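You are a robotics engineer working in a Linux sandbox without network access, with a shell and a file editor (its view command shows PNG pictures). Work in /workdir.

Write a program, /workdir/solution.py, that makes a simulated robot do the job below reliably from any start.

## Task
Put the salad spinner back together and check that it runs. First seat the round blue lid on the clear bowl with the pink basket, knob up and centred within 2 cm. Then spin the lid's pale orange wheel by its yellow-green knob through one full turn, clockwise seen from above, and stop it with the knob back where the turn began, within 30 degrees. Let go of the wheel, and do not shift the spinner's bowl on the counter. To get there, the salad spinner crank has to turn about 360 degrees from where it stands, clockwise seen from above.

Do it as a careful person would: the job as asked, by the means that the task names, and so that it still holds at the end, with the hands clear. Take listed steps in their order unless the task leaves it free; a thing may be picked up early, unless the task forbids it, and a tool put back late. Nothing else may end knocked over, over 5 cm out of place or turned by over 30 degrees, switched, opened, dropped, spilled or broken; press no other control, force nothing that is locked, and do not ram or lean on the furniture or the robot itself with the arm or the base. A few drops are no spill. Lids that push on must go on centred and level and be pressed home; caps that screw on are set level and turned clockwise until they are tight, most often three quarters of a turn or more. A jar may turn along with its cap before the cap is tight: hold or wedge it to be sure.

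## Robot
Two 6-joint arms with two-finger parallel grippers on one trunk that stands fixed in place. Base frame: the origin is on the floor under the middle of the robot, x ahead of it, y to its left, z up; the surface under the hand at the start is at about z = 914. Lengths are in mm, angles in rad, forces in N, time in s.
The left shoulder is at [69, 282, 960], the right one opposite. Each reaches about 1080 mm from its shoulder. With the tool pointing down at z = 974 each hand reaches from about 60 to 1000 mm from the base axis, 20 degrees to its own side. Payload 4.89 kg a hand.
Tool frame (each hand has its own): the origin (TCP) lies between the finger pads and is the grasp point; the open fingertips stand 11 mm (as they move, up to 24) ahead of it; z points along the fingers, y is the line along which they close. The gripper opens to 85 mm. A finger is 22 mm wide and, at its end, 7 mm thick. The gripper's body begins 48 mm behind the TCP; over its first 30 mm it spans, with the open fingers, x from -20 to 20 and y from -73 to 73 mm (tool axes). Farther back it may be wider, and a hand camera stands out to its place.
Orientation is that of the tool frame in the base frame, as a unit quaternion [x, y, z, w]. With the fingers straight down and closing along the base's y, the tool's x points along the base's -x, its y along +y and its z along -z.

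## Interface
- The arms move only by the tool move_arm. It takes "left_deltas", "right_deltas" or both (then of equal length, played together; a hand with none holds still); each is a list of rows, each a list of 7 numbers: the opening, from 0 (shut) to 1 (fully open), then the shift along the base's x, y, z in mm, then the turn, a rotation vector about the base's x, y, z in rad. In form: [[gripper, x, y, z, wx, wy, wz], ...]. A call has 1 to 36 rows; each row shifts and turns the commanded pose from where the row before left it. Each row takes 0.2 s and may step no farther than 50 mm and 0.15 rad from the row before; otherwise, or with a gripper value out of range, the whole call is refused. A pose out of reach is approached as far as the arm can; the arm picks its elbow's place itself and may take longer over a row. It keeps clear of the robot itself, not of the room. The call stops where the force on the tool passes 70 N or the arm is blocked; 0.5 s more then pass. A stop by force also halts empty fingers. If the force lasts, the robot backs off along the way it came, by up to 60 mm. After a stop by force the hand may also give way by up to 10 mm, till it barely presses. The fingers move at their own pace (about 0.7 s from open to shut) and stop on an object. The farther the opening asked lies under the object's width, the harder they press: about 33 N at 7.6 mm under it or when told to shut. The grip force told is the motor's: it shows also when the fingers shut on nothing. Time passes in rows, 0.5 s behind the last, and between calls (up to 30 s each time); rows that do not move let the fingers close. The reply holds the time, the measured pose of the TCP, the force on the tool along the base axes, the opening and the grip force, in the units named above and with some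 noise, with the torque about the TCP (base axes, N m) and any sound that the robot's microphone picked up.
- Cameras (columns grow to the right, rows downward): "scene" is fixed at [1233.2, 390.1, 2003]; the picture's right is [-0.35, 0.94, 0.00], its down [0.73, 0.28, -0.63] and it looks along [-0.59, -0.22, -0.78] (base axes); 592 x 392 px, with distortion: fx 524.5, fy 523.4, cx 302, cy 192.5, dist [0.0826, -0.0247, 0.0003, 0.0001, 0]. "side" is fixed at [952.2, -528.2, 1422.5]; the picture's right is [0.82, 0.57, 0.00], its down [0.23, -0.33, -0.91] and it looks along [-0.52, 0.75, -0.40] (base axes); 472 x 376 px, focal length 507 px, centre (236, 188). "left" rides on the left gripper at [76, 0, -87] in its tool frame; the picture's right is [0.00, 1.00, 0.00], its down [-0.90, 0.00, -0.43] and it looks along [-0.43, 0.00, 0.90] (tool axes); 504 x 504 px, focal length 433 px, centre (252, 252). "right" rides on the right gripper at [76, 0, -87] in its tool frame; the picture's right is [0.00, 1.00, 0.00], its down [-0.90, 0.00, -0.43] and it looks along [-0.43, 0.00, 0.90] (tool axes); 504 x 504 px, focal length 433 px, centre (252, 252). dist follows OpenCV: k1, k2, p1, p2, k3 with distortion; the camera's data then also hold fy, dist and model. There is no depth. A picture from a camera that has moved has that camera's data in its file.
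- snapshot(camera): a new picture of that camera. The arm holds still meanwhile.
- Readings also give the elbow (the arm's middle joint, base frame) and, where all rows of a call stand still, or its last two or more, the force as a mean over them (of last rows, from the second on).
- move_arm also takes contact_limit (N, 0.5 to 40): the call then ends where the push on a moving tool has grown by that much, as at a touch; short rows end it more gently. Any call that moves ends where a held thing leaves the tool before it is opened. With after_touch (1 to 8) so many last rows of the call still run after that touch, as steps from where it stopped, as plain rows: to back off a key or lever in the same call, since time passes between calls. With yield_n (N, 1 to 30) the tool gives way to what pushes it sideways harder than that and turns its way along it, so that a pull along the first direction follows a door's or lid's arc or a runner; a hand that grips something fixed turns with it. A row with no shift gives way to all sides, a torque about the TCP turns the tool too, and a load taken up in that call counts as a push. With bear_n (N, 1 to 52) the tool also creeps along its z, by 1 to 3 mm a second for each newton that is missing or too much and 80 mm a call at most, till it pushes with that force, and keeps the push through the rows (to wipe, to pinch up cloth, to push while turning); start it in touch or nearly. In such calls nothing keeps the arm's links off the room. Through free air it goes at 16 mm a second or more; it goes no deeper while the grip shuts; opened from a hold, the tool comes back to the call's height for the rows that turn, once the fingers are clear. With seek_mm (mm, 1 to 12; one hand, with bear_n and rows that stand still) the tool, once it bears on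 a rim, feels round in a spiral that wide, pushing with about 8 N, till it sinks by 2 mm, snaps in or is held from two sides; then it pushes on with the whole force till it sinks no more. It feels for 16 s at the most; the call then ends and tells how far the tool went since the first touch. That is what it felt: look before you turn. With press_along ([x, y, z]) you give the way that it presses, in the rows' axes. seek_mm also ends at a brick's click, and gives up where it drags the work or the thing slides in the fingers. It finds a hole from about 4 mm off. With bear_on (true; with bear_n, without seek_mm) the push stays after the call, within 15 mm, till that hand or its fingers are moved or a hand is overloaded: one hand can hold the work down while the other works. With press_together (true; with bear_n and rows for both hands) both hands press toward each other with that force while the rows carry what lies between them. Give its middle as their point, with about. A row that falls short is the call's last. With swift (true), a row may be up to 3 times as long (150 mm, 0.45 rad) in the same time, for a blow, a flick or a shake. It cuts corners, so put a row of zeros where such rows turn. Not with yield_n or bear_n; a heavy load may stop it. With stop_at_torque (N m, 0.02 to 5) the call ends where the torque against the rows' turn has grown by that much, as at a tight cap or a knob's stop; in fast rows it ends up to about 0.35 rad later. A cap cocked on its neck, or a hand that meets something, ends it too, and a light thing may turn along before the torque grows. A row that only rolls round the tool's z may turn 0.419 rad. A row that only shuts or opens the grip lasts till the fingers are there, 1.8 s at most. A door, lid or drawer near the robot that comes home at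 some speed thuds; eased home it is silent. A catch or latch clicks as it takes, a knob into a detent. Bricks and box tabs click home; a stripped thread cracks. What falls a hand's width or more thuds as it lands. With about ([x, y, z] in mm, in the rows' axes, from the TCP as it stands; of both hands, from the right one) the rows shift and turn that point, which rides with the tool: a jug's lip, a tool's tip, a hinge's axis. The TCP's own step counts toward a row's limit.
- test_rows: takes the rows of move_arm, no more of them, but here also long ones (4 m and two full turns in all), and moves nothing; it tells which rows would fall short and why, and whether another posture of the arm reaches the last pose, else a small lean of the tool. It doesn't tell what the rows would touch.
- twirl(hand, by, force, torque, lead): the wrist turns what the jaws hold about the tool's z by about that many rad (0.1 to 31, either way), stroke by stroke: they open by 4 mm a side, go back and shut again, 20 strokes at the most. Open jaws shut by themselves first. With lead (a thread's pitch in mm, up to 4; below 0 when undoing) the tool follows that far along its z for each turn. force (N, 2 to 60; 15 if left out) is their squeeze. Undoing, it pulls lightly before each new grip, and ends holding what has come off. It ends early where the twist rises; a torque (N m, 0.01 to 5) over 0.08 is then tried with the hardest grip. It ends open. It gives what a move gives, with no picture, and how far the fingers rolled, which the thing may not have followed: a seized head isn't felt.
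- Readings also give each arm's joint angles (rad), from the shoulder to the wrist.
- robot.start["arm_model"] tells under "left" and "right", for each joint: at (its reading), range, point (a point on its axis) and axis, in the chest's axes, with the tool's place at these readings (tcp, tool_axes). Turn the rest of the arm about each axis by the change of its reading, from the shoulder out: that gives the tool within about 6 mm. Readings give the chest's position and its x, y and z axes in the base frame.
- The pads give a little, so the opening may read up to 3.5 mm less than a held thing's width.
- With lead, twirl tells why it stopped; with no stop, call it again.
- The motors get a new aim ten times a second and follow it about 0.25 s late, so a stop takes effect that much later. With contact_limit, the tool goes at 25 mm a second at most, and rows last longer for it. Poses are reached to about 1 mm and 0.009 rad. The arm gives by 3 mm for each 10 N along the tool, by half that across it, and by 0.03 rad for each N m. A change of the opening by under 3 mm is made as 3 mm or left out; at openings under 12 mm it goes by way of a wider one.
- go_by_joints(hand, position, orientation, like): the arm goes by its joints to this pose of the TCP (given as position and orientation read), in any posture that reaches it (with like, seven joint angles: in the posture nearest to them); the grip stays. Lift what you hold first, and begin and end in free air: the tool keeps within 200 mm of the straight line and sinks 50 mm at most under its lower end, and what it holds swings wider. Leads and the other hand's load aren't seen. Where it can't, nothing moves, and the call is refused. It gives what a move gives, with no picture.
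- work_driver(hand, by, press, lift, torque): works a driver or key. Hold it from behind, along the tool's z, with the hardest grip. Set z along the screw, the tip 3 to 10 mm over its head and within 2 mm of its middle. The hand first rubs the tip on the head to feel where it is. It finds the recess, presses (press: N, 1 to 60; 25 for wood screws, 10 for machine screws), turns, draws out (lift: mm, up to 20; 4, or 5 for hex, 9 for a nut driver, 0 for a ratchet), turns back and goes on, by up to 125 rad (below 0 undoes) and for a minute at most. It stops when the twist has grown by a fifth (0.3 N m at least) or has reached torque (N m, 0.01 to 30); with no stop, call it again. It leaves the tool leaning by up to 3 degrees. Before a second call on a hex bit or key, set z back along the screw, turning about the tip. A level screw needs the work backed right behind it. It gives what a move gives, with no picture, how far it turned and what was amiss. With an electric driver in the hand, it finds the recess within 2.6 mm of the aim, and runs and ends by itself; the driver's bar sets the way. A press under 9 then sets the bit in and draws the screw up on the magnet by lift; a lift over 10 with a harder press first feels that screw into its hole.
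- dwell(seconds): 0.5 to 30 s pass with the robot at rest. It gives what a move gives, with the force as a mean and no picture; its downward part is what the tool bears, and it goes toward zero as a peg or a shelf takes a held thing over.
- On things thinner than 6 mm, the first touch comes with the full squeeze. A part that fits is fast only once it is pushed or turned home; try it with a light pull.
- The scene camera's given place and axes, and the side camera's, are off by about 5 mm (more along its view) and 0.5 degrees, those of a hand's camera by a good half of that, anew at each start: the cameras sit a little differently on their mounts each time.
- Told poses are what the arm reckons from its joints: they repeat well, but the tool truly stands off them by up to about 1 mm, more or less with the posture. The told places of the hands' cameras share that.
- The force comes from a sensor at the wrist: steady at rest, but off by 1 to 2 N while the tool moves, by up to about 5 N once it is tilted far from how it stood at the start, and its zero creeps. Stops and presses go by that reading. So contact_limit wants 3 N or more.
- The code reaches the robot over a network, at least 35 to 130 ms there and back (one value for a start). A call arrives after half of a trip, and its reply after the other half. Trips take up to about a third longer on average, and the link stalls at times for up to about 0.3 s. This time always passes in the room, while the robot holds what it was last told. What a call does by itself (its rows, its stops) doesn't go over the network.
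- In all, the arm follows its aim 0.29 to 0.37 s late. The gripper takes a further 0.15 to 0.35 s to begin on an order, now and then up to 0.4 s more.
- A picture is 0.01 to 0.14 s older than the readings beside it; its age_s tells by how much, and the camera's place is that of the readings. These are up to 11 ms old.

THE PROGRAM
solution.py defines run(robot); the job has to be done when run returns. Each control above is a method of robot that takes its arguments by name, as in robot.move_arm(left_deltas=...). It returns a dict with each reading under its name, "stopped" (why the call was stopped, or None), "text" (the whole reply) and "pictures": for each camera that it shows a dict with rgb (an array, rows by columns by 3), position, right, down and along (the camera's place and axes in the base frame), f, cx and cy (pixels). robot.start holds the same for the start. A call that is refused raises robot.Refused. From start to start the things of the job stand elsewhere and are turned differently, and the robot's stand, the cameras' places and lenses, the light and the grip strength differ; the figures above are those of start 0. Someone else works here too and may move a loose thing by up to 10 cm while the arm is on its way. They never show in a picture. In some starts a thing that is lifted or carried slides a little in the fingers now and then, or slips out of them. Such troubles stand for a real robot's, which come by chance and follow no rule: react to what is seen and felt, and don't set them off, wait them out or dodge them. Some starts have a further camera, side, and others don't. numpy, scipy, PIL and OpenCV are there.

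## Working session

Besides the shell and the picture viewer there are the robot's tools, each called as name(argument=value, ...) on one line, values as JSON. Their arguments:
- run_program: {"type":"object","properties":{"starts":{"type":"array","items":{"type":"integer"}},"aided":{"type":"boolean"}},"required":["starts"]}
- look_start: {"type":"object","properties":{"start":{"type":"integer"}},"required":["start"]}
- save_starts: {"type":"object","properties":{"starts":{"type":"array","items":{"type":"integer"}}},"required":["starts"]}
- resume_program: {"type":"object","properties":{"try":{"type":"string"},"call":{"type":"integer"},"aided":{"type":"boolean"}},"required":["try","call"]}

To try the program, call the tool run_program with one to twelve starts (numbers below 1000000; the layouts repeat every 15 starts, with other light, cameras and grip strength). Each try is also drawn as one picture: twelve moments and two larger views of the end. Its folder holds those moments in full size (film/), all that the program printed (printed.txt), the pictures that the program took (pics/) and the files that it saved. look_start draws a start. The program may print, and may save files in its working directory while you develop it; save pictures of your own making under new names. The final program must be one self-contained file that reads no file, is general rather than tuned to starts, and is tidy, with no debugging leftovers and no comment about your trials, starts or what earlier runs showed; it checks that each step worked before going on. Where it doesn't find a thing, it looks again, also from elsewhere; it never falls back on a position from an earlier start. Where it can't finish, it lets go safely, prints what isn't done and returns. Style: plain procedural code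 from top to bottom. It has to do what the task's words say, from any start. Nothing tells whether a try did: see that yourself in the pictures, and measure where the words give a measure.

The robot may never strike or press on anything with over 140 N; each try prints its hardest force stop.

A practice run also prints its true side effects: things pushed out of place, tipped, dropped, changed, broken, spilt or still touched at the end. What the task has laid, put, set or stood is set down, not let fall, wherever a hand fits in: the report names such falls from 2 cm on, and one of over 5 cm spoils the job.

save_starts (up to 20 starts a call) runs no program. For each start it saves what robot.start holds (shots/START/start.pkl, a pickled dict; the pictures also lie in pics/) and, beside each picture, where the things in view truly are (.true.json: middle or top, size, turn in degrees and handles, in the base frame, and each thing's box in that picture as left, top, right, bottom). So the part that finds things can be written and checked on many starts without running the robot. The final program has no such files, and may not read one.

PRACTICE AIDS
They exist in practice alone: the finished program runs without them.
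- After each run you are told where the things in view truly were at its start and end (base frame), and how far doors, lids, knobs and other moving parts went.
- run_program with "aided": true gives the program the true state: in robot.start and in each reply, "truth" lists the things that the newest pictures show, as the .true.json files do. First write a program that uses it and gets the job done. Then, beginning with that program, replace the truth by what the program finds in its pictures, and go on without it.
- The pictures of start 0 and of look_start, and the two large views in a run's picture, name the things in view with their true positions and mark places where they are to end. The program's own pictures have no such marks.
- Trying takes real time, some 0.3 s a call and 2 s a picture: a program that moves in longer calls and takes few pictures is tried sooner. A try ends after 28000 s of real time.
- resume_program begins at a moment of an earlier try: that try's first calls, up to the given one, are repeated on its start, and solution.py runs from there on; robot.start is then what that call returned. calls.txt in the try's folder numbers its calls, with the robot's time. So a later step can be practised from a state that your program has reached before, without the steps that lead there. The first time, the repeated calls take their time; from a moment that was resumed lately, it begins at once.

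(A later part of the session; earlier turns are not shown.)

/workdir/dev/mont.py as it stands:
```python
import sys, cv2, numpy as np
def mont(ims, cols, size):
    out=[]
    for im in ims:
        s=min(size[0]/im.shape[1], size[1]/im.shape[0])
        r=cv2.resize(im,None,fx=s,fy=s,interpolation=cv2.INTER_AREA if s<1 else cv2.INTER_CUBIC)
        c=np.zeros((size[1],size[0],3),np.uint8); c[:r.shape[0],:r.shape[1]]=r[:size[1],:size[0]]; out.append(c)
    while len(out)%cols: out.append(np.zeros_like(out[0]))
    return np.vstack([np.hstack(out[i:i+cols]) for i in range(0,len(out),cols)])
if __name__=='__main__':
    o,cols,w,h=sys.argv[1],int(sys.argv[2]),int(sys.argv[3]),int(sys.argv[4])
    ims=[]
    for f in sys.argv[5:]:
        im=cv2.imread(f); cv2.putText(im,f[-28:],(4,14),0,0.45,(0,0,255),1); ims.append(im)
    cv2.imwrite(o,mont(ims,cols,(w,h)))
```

View /workdir/dev/m_scene.png

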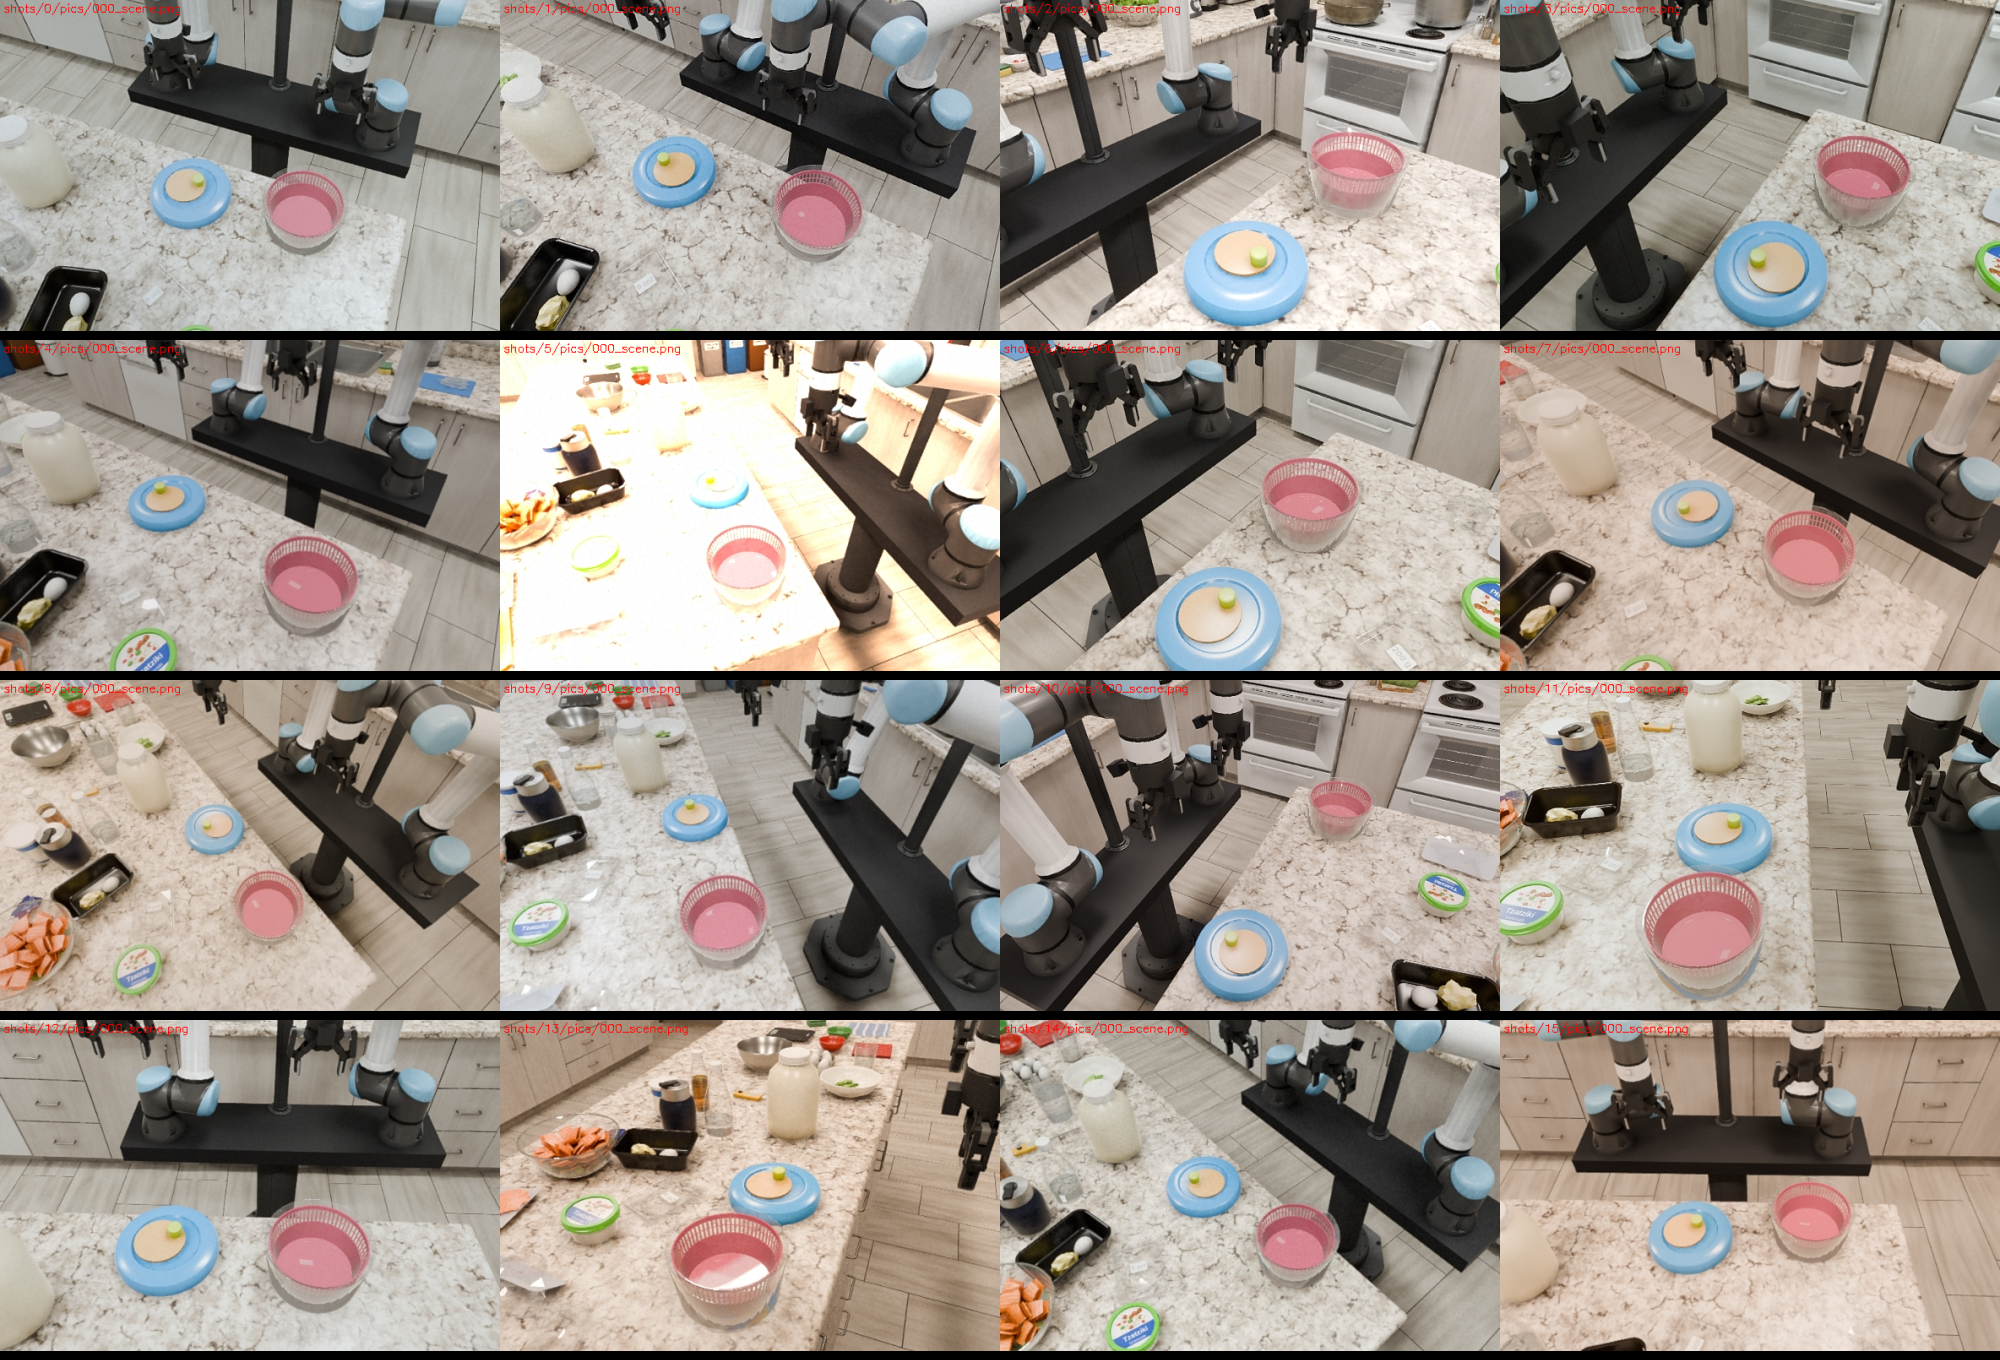

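```bash
cd /workdir; python3 dev/mont.py dev/m_right.png 5 380 380 $(for i in $(seq 0 19); do echo shots/$i/pics/000_right.png; done); python3 dev/mont.py dev/m_left.png 5 380 380 $(for i in $(seq 0 19); do echo shots/$i/pics/000_left.png; done); python3 dev/mont.py dev/m_side.png 4 472 376 $(for i in $(seq 0 11); do echo shots/$i/pics/000_side.png; done)
```

```text
(no output)
```

View /workdir/dev/m_right.png

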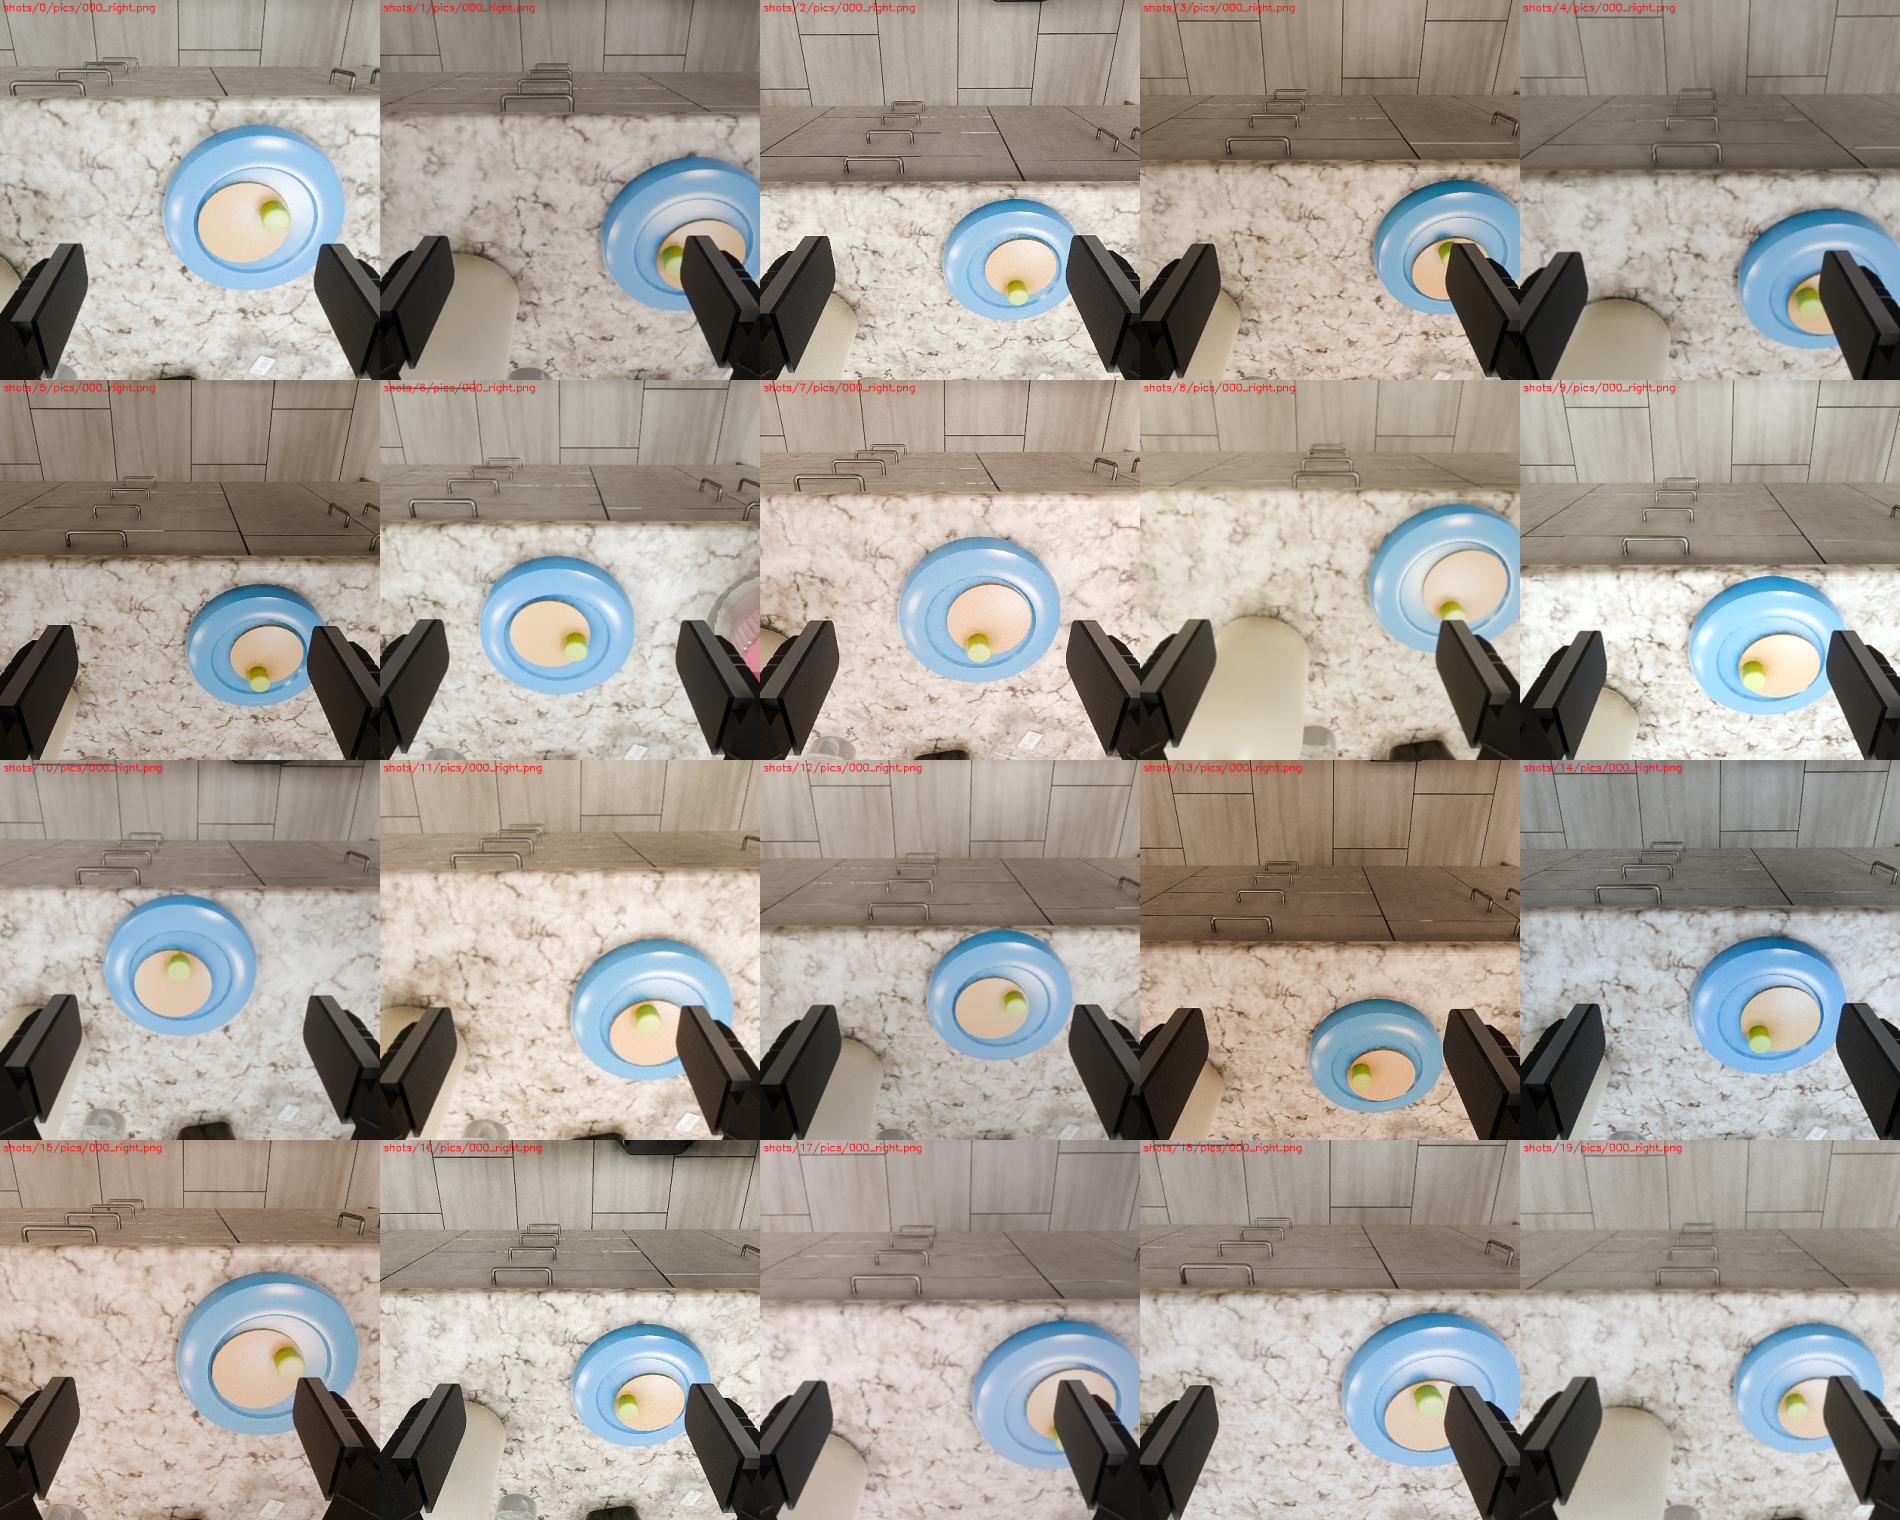

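View /workdir/dev/m_side.png

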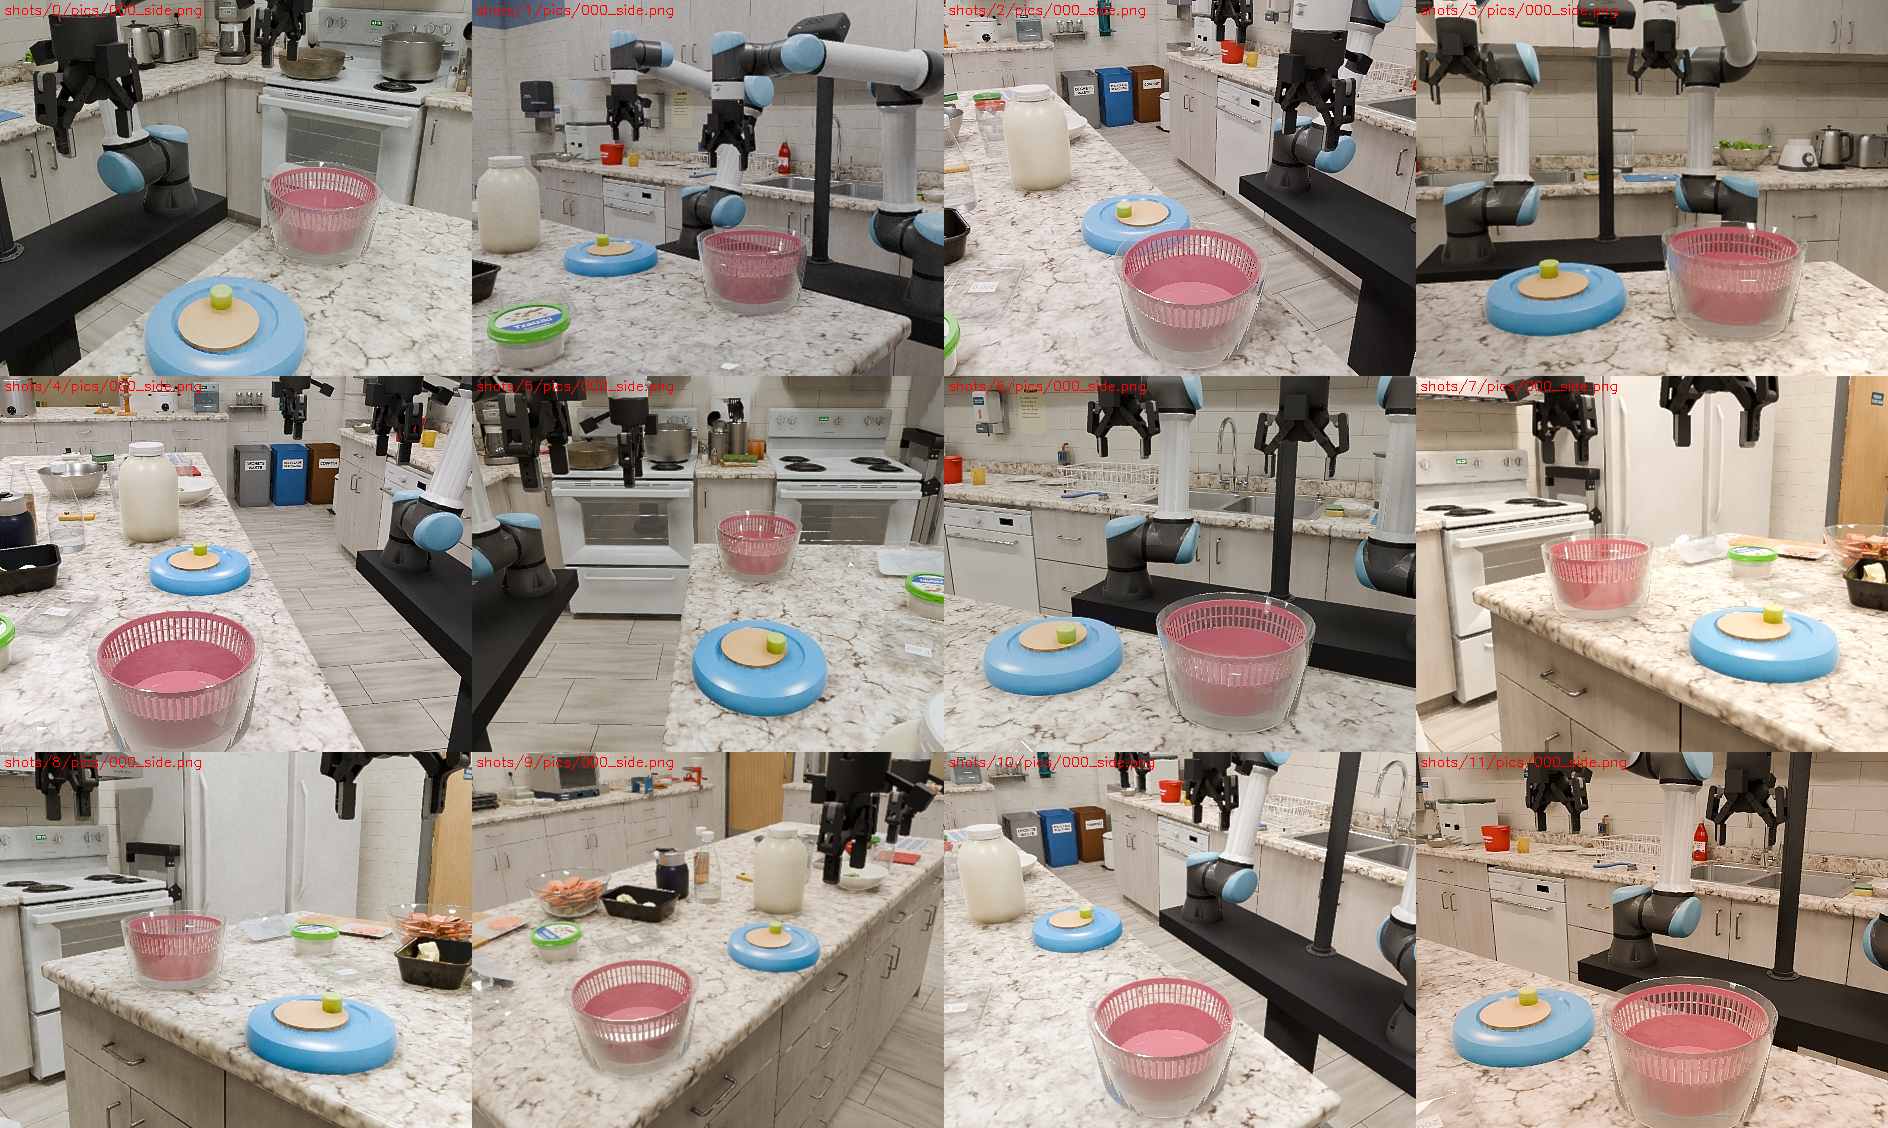

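```bash
cd /workdir; cat > dev/lib.py <<'E'
import numpy as np, pickle
from scipy.spatial.transform import Rotation as Rot
np.set_printoptions(precision=2, suppress=True, linewidth=160)
DOWN = Rot.from_quat([0, 1, 0, 0])
class S: pass
st = S()
def init(robot):
    st.r = robot; st.now = robot.start; st.grip = {'left': 1.0, 'right': 1.0}; st.n = 0
def ori(yaw, lean=0.0):
    return Rot.from_euler('z', yaw, degrees=True) * Rot.from_euler('y', -lean, degrees=True) * DOWN
def pose(h):
    return np.array(st.now[h + '_position']), Rot.from_quat(st.now[h + '_orientation'])
def show(h, tag=''):
    n = st.now
    print(tag, h, 't', n['clock'], 'p', n[h + '_position'], 'F', n[h + '_force'], 'T', n[h + '_torque'], 'gap', n[h + '_finger_gap'], n[h + '_finger_force'], 'stop', n['stopped'], 'q', n[h+'_joint angles'])
def rows(h, rr, **kw):
    for i in range(0, len(rr), 36):
        st.now = st.r.move_arm(**{h + '_deltas': [[float(x) for x in r] for r in rr[i:i + 36]]}, **kw)
        if st.now['stopped']: break
    st.grip[h] = rr[-1][0]
    return st.now
def go(h, p, R=None, step=35, turn=0.13, **kw):
    p0, R0 = pose(h)
    d = np.array(p, float) - p0
    w = np.zeros(3) if R is None else (R * R0.inv()).as_rotvec()
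    n = int(max(1, np.ceil(np.linalg.norm(d) / step), np.ceil(np.linalg.norm(w) / turn)))
    return rows(h, [[st.grip[h], *(d / n), *(w / n)]] * n, **kw)
def grip(h, g, n=2):
    return rows(h, [[g, 0, 0, 0, 0, 0, 0]] * n)
def snap(c, tag=''):
    r = st.r.snapshot(camera=c)
    st.n += 1
    pickle.dump(r, open(f'snap_{st.n:02d}_{c}_{tag}.pkl', 'wb'))
    return r
def truth(r=None):
    return {t['name']: t for t in (r or st.now)['truth']}
E
cat > dev/e1.py <<'E'
def run(robot):
    init(robot)
    T = truth()
    lid = np.array(T['salad spinner lid']['centre']); knob = np.array(T['salad spinner crank']['handles'][0]); piv = np.array(T['salad spinner crank']['pivot'])
    bowl = np.array(T['salad spinner']['centre'])
    # right hand: low oblique look at the lid
    go('right', [lid[0]-60, lid[1]-260, 1100], ori(75, 30)); show('right')
    print(st.now['text'], list(st.now), list(st.now['pictures']))
    go('right', [lid[0]-60, lid[1]-230, 1000], ori(75, 45)); show('right')
    r = snap('right', 'low'); print(r['text'], list(r))
    go('left', [bowl[0], bowl[1], 1280], ori(0)); show('left'); snap('left', 'bowl')
    go('left', [lid[0], lid[1], 1200], ori(-59)); show('left'); snap('left', 'lid')
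    go('left', [knob[0], knob[1], 1060], ori(-43)); show('left'); snap('left', 'knob')
    go('left', [knob[0], knob[1], 1000], ori(-43)); show('left')
    grip('left', 0.45); show('left')
    go('left', [knob[0], knob[1], 980], step=5, contact_limit=5); show('left'); snap('right', 'pre'); snap('left', 'pre')
    grip('left', 0.0); show('left', 'shut'); snap('right', 'shut')
    st.now = robot.dwell(seconds=0.6); show('left', 'dwell')
    p, _ = pose('left')
    go('left', p + [0, 0, 30], step=6); show('left', 'up')
    st.now = robot.dwell(seconds=0.6); show('left', 'dwell')
    snap('right', 'up'); snap('left', 'up')
    go('left', p + [0, 0, 170], step=15); show('left', 'up')
    snap('right', 'high'); 
    go('right', [lid[0]-60, lid[1]-230, 1000], ori(75, 75)); show('right')
    snap('right', 'under'); snap('side'); snap('left', 'high')
    print(st.now['truth'])
    st.now = robot.dwell(seconds=0.6); show('left', 'dwell')
E
cat dev/lib.py dev/e1.py > solution.py
```

```text
(no output)
```

run_program(starts=[0], aided=true)

```text
start 0: the program ran to its end; ended at 28 s after 28 calls; force stops 0; side effects: spinner crank is still touched; picture: runs/002_start0/film.png
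truly, at the start (base frame, mm): salad spinner lid middle [596.0, -49.0, 931.0], turned 121.0 degrees; salad spinner middle [582.0, 284.0, 978.0], turned -81.0 degrees; salad spinner crank middle [590.0, -55.0, 956.0], turned to 0.0 degrees (shut 0.0, open 360.0); salad spinner basket middle [582.0, 284.0, 969.0], turned to -0.0 degrees (shut 0.0, open 360.0); gallon jar lid middle [722.0, -462.0, 1158.0], turned 0.0 degrees
truly, at the end (base frame, mm): salad spinner lid middle [596.0, -50.0, 1101.0], turned 120.0 degrees; salad spinner middle [582.0, 284.0, 978.0], turned -81.0 degrees; salad spinner crank middle [591.0, -56.0, 1126.0], turned to -0.9 degrees (shut 0.0, open 360.0); gallon jar middle [722.0, -462.0, 1039.0], turned 0.0 degrees; gallon jar lid middle [722.0, -462.0, 1158.0], turned 0.0 degrees; salad spinner basket middle [582.0, 284.0, 969.0], turned to -0.0 degrees (shut 0.0, open 360.0); clear tray lid middle [915.0, 15.0, 923.0], turned -22.0 degrees; vinegar bottle middle [938.0, -377.0, 1026.0], turned 0.0 degrees
truly, parts that move: salad spinner crank turns from 0 (shut) to 360 (open) degrees: 0 at the start, -0.9 to 0.1 on the way, -0.9 at the end; salad spinner basket turns from 0 (shut) to 360 (open) degrees: -0 at the start, -0 to -0 on the way, -0 at the end; utensil top drawer slides from 0 (shut) to 292 (open) mm: 0 at the start, 0 to 0 on the way, 0 at the end
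8.1 0.0 stop None q [0.524, 0.483, 0.0, 1.386, 1.873, 1.574, -0.229]
shut left t 17.8 p [576.3, -31.4, 979.4] F [-0.9, 0.2, -0.3] T [0.0, -0.22, 0.02] gap 33.2 33.0 stop None q [0.524, 0.482, 0.0, 1.388, 1.873, 1.574, -0.229]
dwell left t 19.0 p [576.4, -31.4, 979.4] F [-0.5, 0.7, -0.8] T [-0.24, -0.02, 0.0] gap 33.2 33.6 stop None q [0.524, 0.482, 0.0, 1.388, 1.874, 1.574, -0.229]
up left t 20.8 p [575.9, -30.9, 1009.9] F [-0.8, -0.2, -2.0] T [0.05, -0.12, -0.02] gap 33.2 33.2 stop None q [0.524, 0.463, 0.0, 1.335, 1.799, 1.574, -0.229]
dwell left t 22.0 p [576.0, -30.9, 1009.6] F [-0.9, 0.0, -1.9] T [0.03, -0.12, -0.02] gap 33.2 33.0 stop None q [0.524, 0.464, 0.0, 1.335, 1.801, 1.574, -0.229]
up left t 25.0 p [576.2, -31.9, 1149.4] F [-0.3, 0.6, -2.2] T [-0.05, -0.02, -0.01] gap 33.2 31.8 stop None q [0.524, 0.447, 0.0, 1.0, 1.449, 1.574, -0.229]
 right t 26.8 p [536.7, -278.9, 999.2] F [-1.8, -2.8, -0.8] T [0.26, -0.03, -0.18] gap 85.3 0.2 stop None q [-0.524, 0.073, 0.0, 2.199, 1.504, 0.365, -2.374]
[{'name': 'salad spinner lid', 'centre': [596.0, -50.0, 1101.0], 'size': [236.0, 236.0, 34.0], 'yaw': 120.0, 'tilt': 0, 'foot_top_z': [1084.0, 1118.0], 'handles': [[541.0, 48.0, 1103.0]]}, {'name': 'salad spinner', 'centre': [582.0, 284.0, 978.0], 'size': [226.0, 226.0, 128.0], 'yaw': -81.0, 'tilt': 0, 'foot_top_z': [914.0, 1042.0]}, {'name': 'salad spinner crank', 'centre': [591.0, -56.0, 1126.0], 'handles': [[576.0, -31.0, 1141.0]], 'moves': 'turns', 'axis': [0.0, 0.0, -1.0], 'pivot': [595.0, -64.0, 1120.0], 'now': -0.9, 'shut_open': [0.0, 360.0]}, {'name': 'gallon jar', 'centre': [722.0, -462.0, 1039.0], 'size': [162.0, 162.0, 250.0], 'yaw': 0.0, 'tilt': 0, 'foot_top_z': [914.0, 1164.0]}, {'name': 'gallon jar lid', 'centre': [722.0, -462.0, 1158.0], 'size': [94.0, 90.0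, 23.0], 'yaw': 0.0, 'tilt': 0, 'foot_top_z': [1146.0, 1169.0]}, {'name': 'salad spinner basket', 'centre': [582.0, 284.0, 969.0], 'moves': 'turns', 'axis': [0.0, 0.0, 1.0], 'pivot': [582.0, 284.0, 914.0], 'now': -0.0, 'shut_open': [0.0, 360.0]}, {'name': 'clear tray lid', 'centre': [915.0, 15.0, 923.0], 'size': [125.0, 170.0, 18.0], 'yaw': -22.0, 'tilt': 0, 'foot_top_z': [914.0, 932.0]}, {'name': 'vinegar bottle', 'centre': [938.0, -377.0, 1026.0], 'size': [90.0, 90.0, 224.0], 'yaw': 0.0, 'tilt': 0, 'foot_top_z': [914.0, 1138.0]}]
dwell left t 28.3 p [576.3, -31.9, 1149.5] F [-0.3, 1.0, -1.6] T [-0.11, -0.03, -0.01] gap 33.2 33.0 stop None q [0.524, 0.447, 0.0, 1.0, 1.449, 1.574, -0.229]
```

```bash
cd /workdir; ls runs/002_start0 runs/002_start0/pics; cut -c1-400 runs/002_start0/printed.txt | head -60; cat runs/002_start0/calls.txt | cut -c1-150 | head -40
```

```text
runs/002_start0:
calls.txt
film
film.png
pics
printed.txt
snap_01_right_low.pkl
snap_02_left_bowl.pkl
snap_03_left_lid.pkl
snap_04_left_knob.pkl
snap_05_right_pre.pkl
snap_06_left_pre.pkl
snap_07_right_shut.pkl
snap_08_right_up.pkl
snap_09_left_up.pkl
snap_10_right_high.pkl
snap_11_right_under.pkl
snap_12_side_.pkl
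snap_13_left_high.pkl
solution.py

runs/002_start0/pics:
000_left.json
000_left.png
000_right.json
000_right.png
000_scene.json
000_scene.png
000_side.json
000_side.png
003_right.json
003_right.png
006_left.json
006_left.png
008_left.json
008_left.png
010_left.json
010_left.png
015_right.json
015_right.png
016_left.json
016_left.png
019_right.json
019_right.png
023_right.json
023_right.png
024_left.json
024_left.png
027_right.json
027_right.png
029_right.json
029_right.png
030_side.json
030_side.png
031_left.json
031_left.png
 right t 3.0 p [536.1, -309.4, 1100.2] F [-0.8, -1.3, -0.6] T [0.22, -0.1, -0.04] gap 85.3 0.1 stop None q [-0.319, -0.15, 0.0, 1.894, 1.717, 1.047, -1.634]
clock: 3.0
left_position: [465.9, 311.7, 1258.2]
left_orientation: [0.0, 1.0, -0.001, 0.0]
left_force: [-0.6, -0.1, 0.0]
left_torque: [0.02, -0.08, 0.0]
left_finger_gap: 85.3
left_finger_force: 0.0
left_joint angles: [-0.065, -0.176, 0.0, 1.431, 1.255, 1.569, -0.065]
left_elbow: [-13.9, 408.0, 1378.2]
right_position: [536.1, -309.4, 1100.2]
right_orientation: [-0.587, 0.767, 0.155, 0.207]
right_force: [-0.8, -1.3, -0.6]
right_torque: [0.22, -0.1, -0.04]
right_finger_gap: 85.3
right_finger_force: 0.1
right_joint angles: [-0.319, -0.15, 0.0, 1.894, 1.717, 1.047, -1.634]
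right_elbow: [2.1, -392.9, 1380.1]
right joints allow a turn about the tool's z of: [4.538, -1.396]
chest position: [-0.0, 0.0, 960.0]
chest axes: [[1.0, 0.0, 0.0], [0.0, 1.0, 0.0], [0.0, 0.0, 1.0]] ['stopped', 'text', 'clock', 'left_position', 'left_orientation', 'left_force', 'left_torque', 'left_finger_gap', 'left_finger_force', 'left_joint angles', 'left_elbow', 'right_position', 'right_orientation', 'right_force', 'right_torque', 'right_finger_gap', 'right_finger_force', 'right_joint angles', 'right_elbow', "right joints all
 right t 4.4 p [535.7, -279.2, 1000.3] F [-0.9, -1.9, -1.0] T [0.33, -0.09, -0.07] gap 85.3 0.0 stop None q [-0.37, -0.056, 0.0, 2.164, 1.995, 0.794, -1.733]
taken ['stopped', 'text', 'taken', 'truth', 'pictures']
 left t 6.2 p [582.0, 283.9, 1280.1] F [-0.4, 0.5, -0.2] T [-0.08, -0.08, 0.0] gap 85.3 0.0 stop None q [0.003, 0.134, 0.0, 1.068, 1.203, 1.571, 0.003]
 left t 9.1 p [595.7, -48.7, 1199.8] F [-0.3, 0.0, -0.2] T [-0.01, -0.06, -0.02] gap 85.3 0.0 stop None q [0.529, 0.56, 0.0, 0.695, 1.257, 1.571, -0.501]
 left t 10.9 p [576.2, -31.6, 1060.0] F [-0.6, 0.5, 0.4] T [-0.07, -0.08, 0.0] gap 85.3 0.2 stop None q [0.52, 0.447, 0.0, 1.229, 1.67, 1.567, -0.23]
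 left t 12.2 p [576.0, -30.5, 1000.4] F [-0.5, 0.5, -0.2] T [-0.08, -0.1, 0.02] gap 85.3 0.0 stop None q [0.522, 0.468, 0.0, 1.354, 1.824, 1.574, -0.23]
 left t 14.2 p [576.0, -30.5, 1000.4] F [-0.4, 0.7, -0.4] T [-0.12, -0.06, 0.02] gap 38.1 0.1 stop None q [0.522, 0.468, 0.0, 1.354, 1.824, 1.574, -0.23]
 left t 16.0 p [576.3, -31.6, 979.5] F [-0.3, 0.3, 0.0] T [-0.06, -0.06, 0.02] gap 38.1 0.0 stop None q [0.524, 0.483, 0.0, 1.386, 1.873, 1.574, -0.229]
shut left t 17.8 p [576.3, -31.4, 979.4] F [-0.9, 0.2, -0.3] T [0.0, -0.22, 0.02] gap 33.2 33.0 stop None q [0.524, 0.482, 0.0, 1.388, 1.873, 1.574, -0.229]
dwell left t 19.0 p [576.4, -31.4, 979.4] F [-0.5, 0.7, -0.8] T [-0.24, -0.02, 0.0] gap 33.2 33.6 stop None q [0.524, 0.482, 0.0, 1.388, 1.874, 1.574, -0.229]
up left t 20.8 p [575.9, -30.9, 1009.9] F [-0.8, -0.2, -2.0] T [0.05, -0.12, -0.02] gap 33.2 33.2 stop None q [0.524, 0.463, 0.0, 1.335, 1.799, 1.574, -0.229]
dwell left t 22.0 p [576.0, -30.9, 1009.6] F [-0.9, 0.0, -1.9] T [0.03, -0.12, -0.02] gap 33.2 33.0 stop None q [0.524, 0.464, 0.0, 1.335, 1.801, 1.574, -0.229]
up left t 25.0 p [576.2, -31.9, 1149.4] F [-0.3, 0.6, -2.2] T [-0.05, -0.02, -0.01] gap 33.2 31.8 stop None q [0.524, 0.447, 0.0, 1.0, 1.449, 1.574, -0.229]
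 right t 26.8 p [536.7, -278.9, 999.2] F [-1.8, -2.8, -0.8] T [0.26, -0.03, -0.18] gap 85.3 0.2 stop None q [-0.524, 0.073, 0.0, 2.199, 1.504, 0.365, -2.374]
[{'name': 'salad spinner lid', 'centre': [596.0, -50.0, 1101.0], 'size': [236.0, 236.0, 34.0], 'yaw': 120.0, 'tilt': 0, 'foot_top_z': [1084.0, 1118.0], 'handles': [[541.0, 48.0, 1103.0]]}, {'name': 'salad spinner', 'centre': [582.0, 284.0, 978.0], 'size': [226.0, 226.0, 128.0], 'yaw': -81.0, 'tilt': 0, 'foot_top_z': [914.0, 1042.0]}, {'name': 'salad spinner crank', 'centre': [591.0, -56.0, 1126.0]
dwell left t 28.3 p [576.3, -31.9, 1149.5] F [-0.3, 1.0, -1.6] T [-0.11, -0.03, -0.01] gap 33.2 33.0 stop None q [0.524, 0.447, 0.0, 1.0, 1.449, 1.574, -0.229]
1 3.0 s move_arm
2 4.4 s move_arm
3 4.5 s snapshot
4 6.2 s move_arm
5 6.3 s snapshot
6 9.1 s move_arm
7 9.2 s snapshot
8 10.9 s move_arm
9 11.0 s snapshot
10 12.2 s move_arm
11 14.2 s move_arm
12 16.0 s move_arm
13 16.1 s snapshot
14 16.2 s snapshot
15 17.8 s move_arm
16 17.9 s snapshot
17 19.0 s dwell
18 20.8 s move_arm
19 22.0 s dwell
20 22.1 s snapshot
21 22.2 s snapshot
22 25.0 s move_arm
23 25.0 s snapshot
24 26.8 s move_arm
25 26.9 s snapshot
26 27.0 s snapshot
27 27.1 s snapshot
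28 28.3 s dwell
```

```bash
cd /workdir; P=runs/002_start0/pics; python3 dev/mont.py dev/m.png 4 504 504 $P/003_right.png $P/006_left.png $P/008_left.png $P/010_left.png $P/015_right.png $P/016_left.png $P/019_right.png $P/023_right.png $P/024_left.png $P/027_right.png $P/029_right.png $P/031_left.png
```

```text
(no output)
```

View /workdir/dev/m.png

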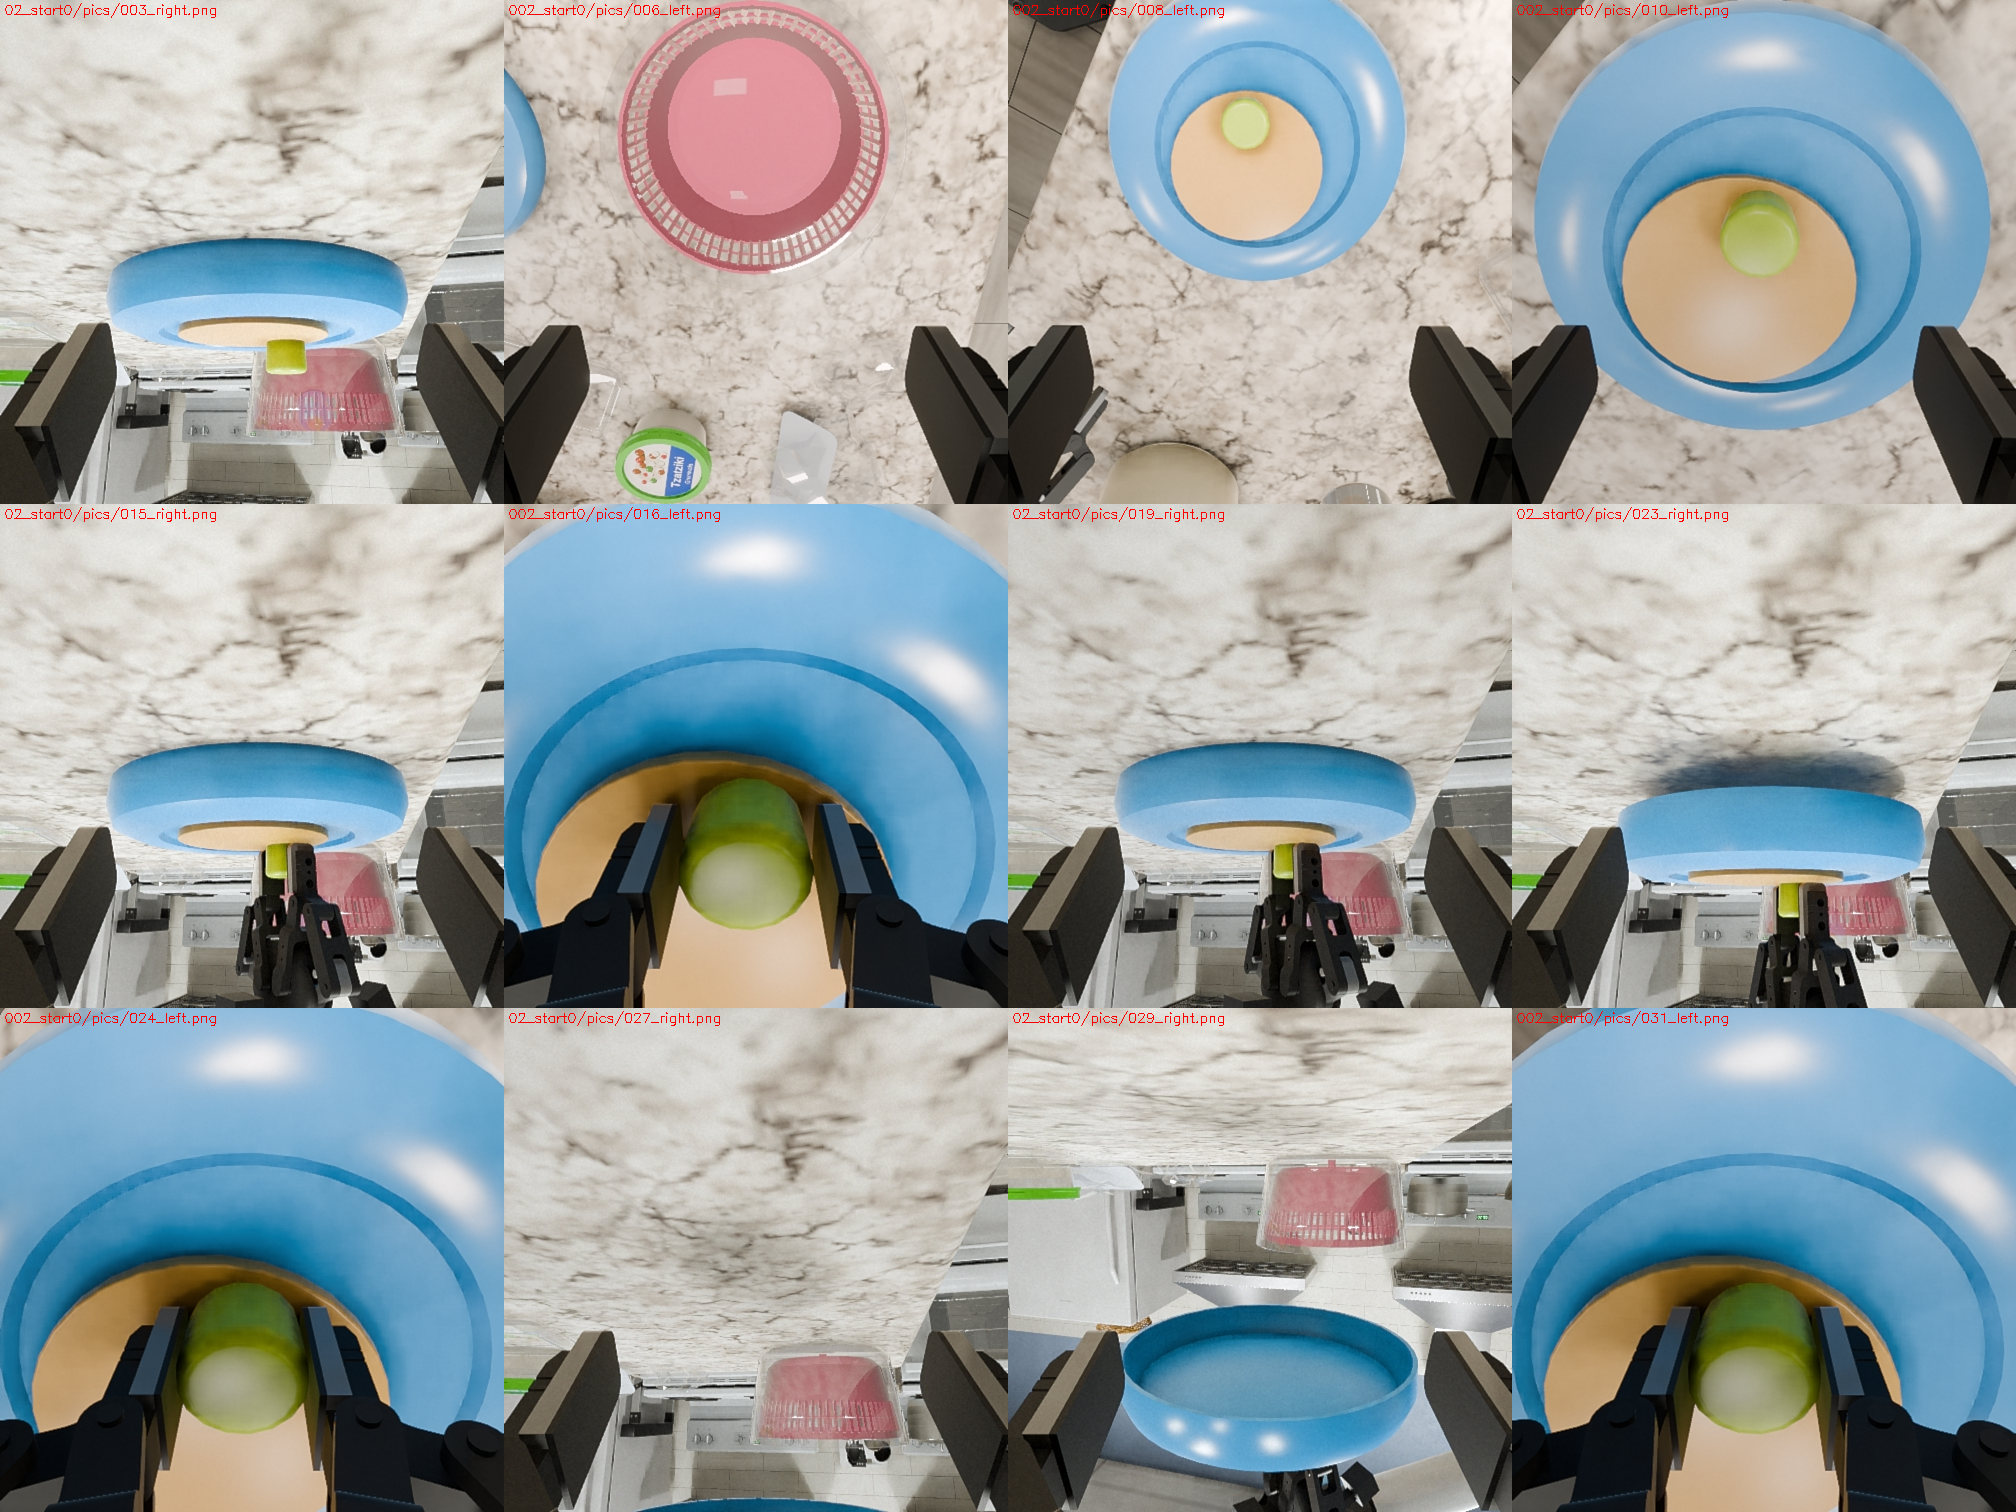

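```bash
cd /workdir; cat > dev/geo.py <<'E'
import numpy as np, cv2, pickle, glob
def load(f):
    r=pickle.load(open(f,'rb')); return list(r['pictures'].values())[0], {t['name']:t for t in r.get('truth',[])}
def project(c,P):
    d=np.asarray(P,float)-c['position']
    z=d@c['along']; x=d@c['right']/z; y=d@c['down']/z
    if 'dist' in c:
        k1,k2,p1,p2,k3=c['dist']; r2=x*x+y*y; k=1+k1*r2+k2*r2**2+k3*r2**3
        x,y=x*k+2*p1*x*y+p2*(r2+2*x*x), y*k+p1*(r2+2*y*y)+2*p2*x*y
    return np.stack([c['cx']+c['f']*x, c['cy']+c.get('fy',c['f'])*y],-1)
def circ(x,y,z,r,n=120):
    a=np.linspace(0,2*np.pi,n,endpoint=False); return np.stack([x+r*np.cos(a),y+r*np.sin(a),np.full(n,z)],1)
def draw(c,circles,s=2):
    im=cv2.resize(c['rgb'][...,::-1],None,fx=s,fy=s,interpolation=cv2.INTER_CUBIC).copy()
    for C in circles:
        for u,v in project(c,circ(*C)): cv2.circle(im,(int(round((u+.5)*s-.5)),int(round((v+.5)*s-.5))),1,(0,0,255),-1)
    return im
E
cat > dev/g1.py <<'E'
from geo import *
D='../runs/002_start0/'
def lid(x,y,z,px,py,kx,ky): return [(x,y,z,114),(x,y,z+18,118),(x,y,z+30,108),(x,y,z+34,76),(px,py,z+40,56),(kx,ky,z+66,16.5)]
ims=[]
c,T=load(D+'snap_01_right_low.pkl'); ims.append(draw(c,lid(596,-49,914,595,-63,576,-31)))
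c,T=load(D+'snap_04_left_knob.pkl'); ims.append(draw(c,lid(596,-49,914,595,-63,576,-31)))
c,T=load(D+'snap_11_right_under.pkl'); ims.append(draw(c,lid(596,-50,1084,595,-64,576,-31)[:3]+[(582,284,1042,113),(582,284,1030,101)]))
c,T=load(D+'snap_02_left_bowl.pkl'); ims.append(draw(c,[(582,284,1042,113),(582,284,1030,101)]))
cv2.imwrite('m.png',np.vstack([np.hstack(ims[:2]),np.hstack(ims[2:])]))
E
cd dev; python3 g1.py
```

```text
(no output)
```

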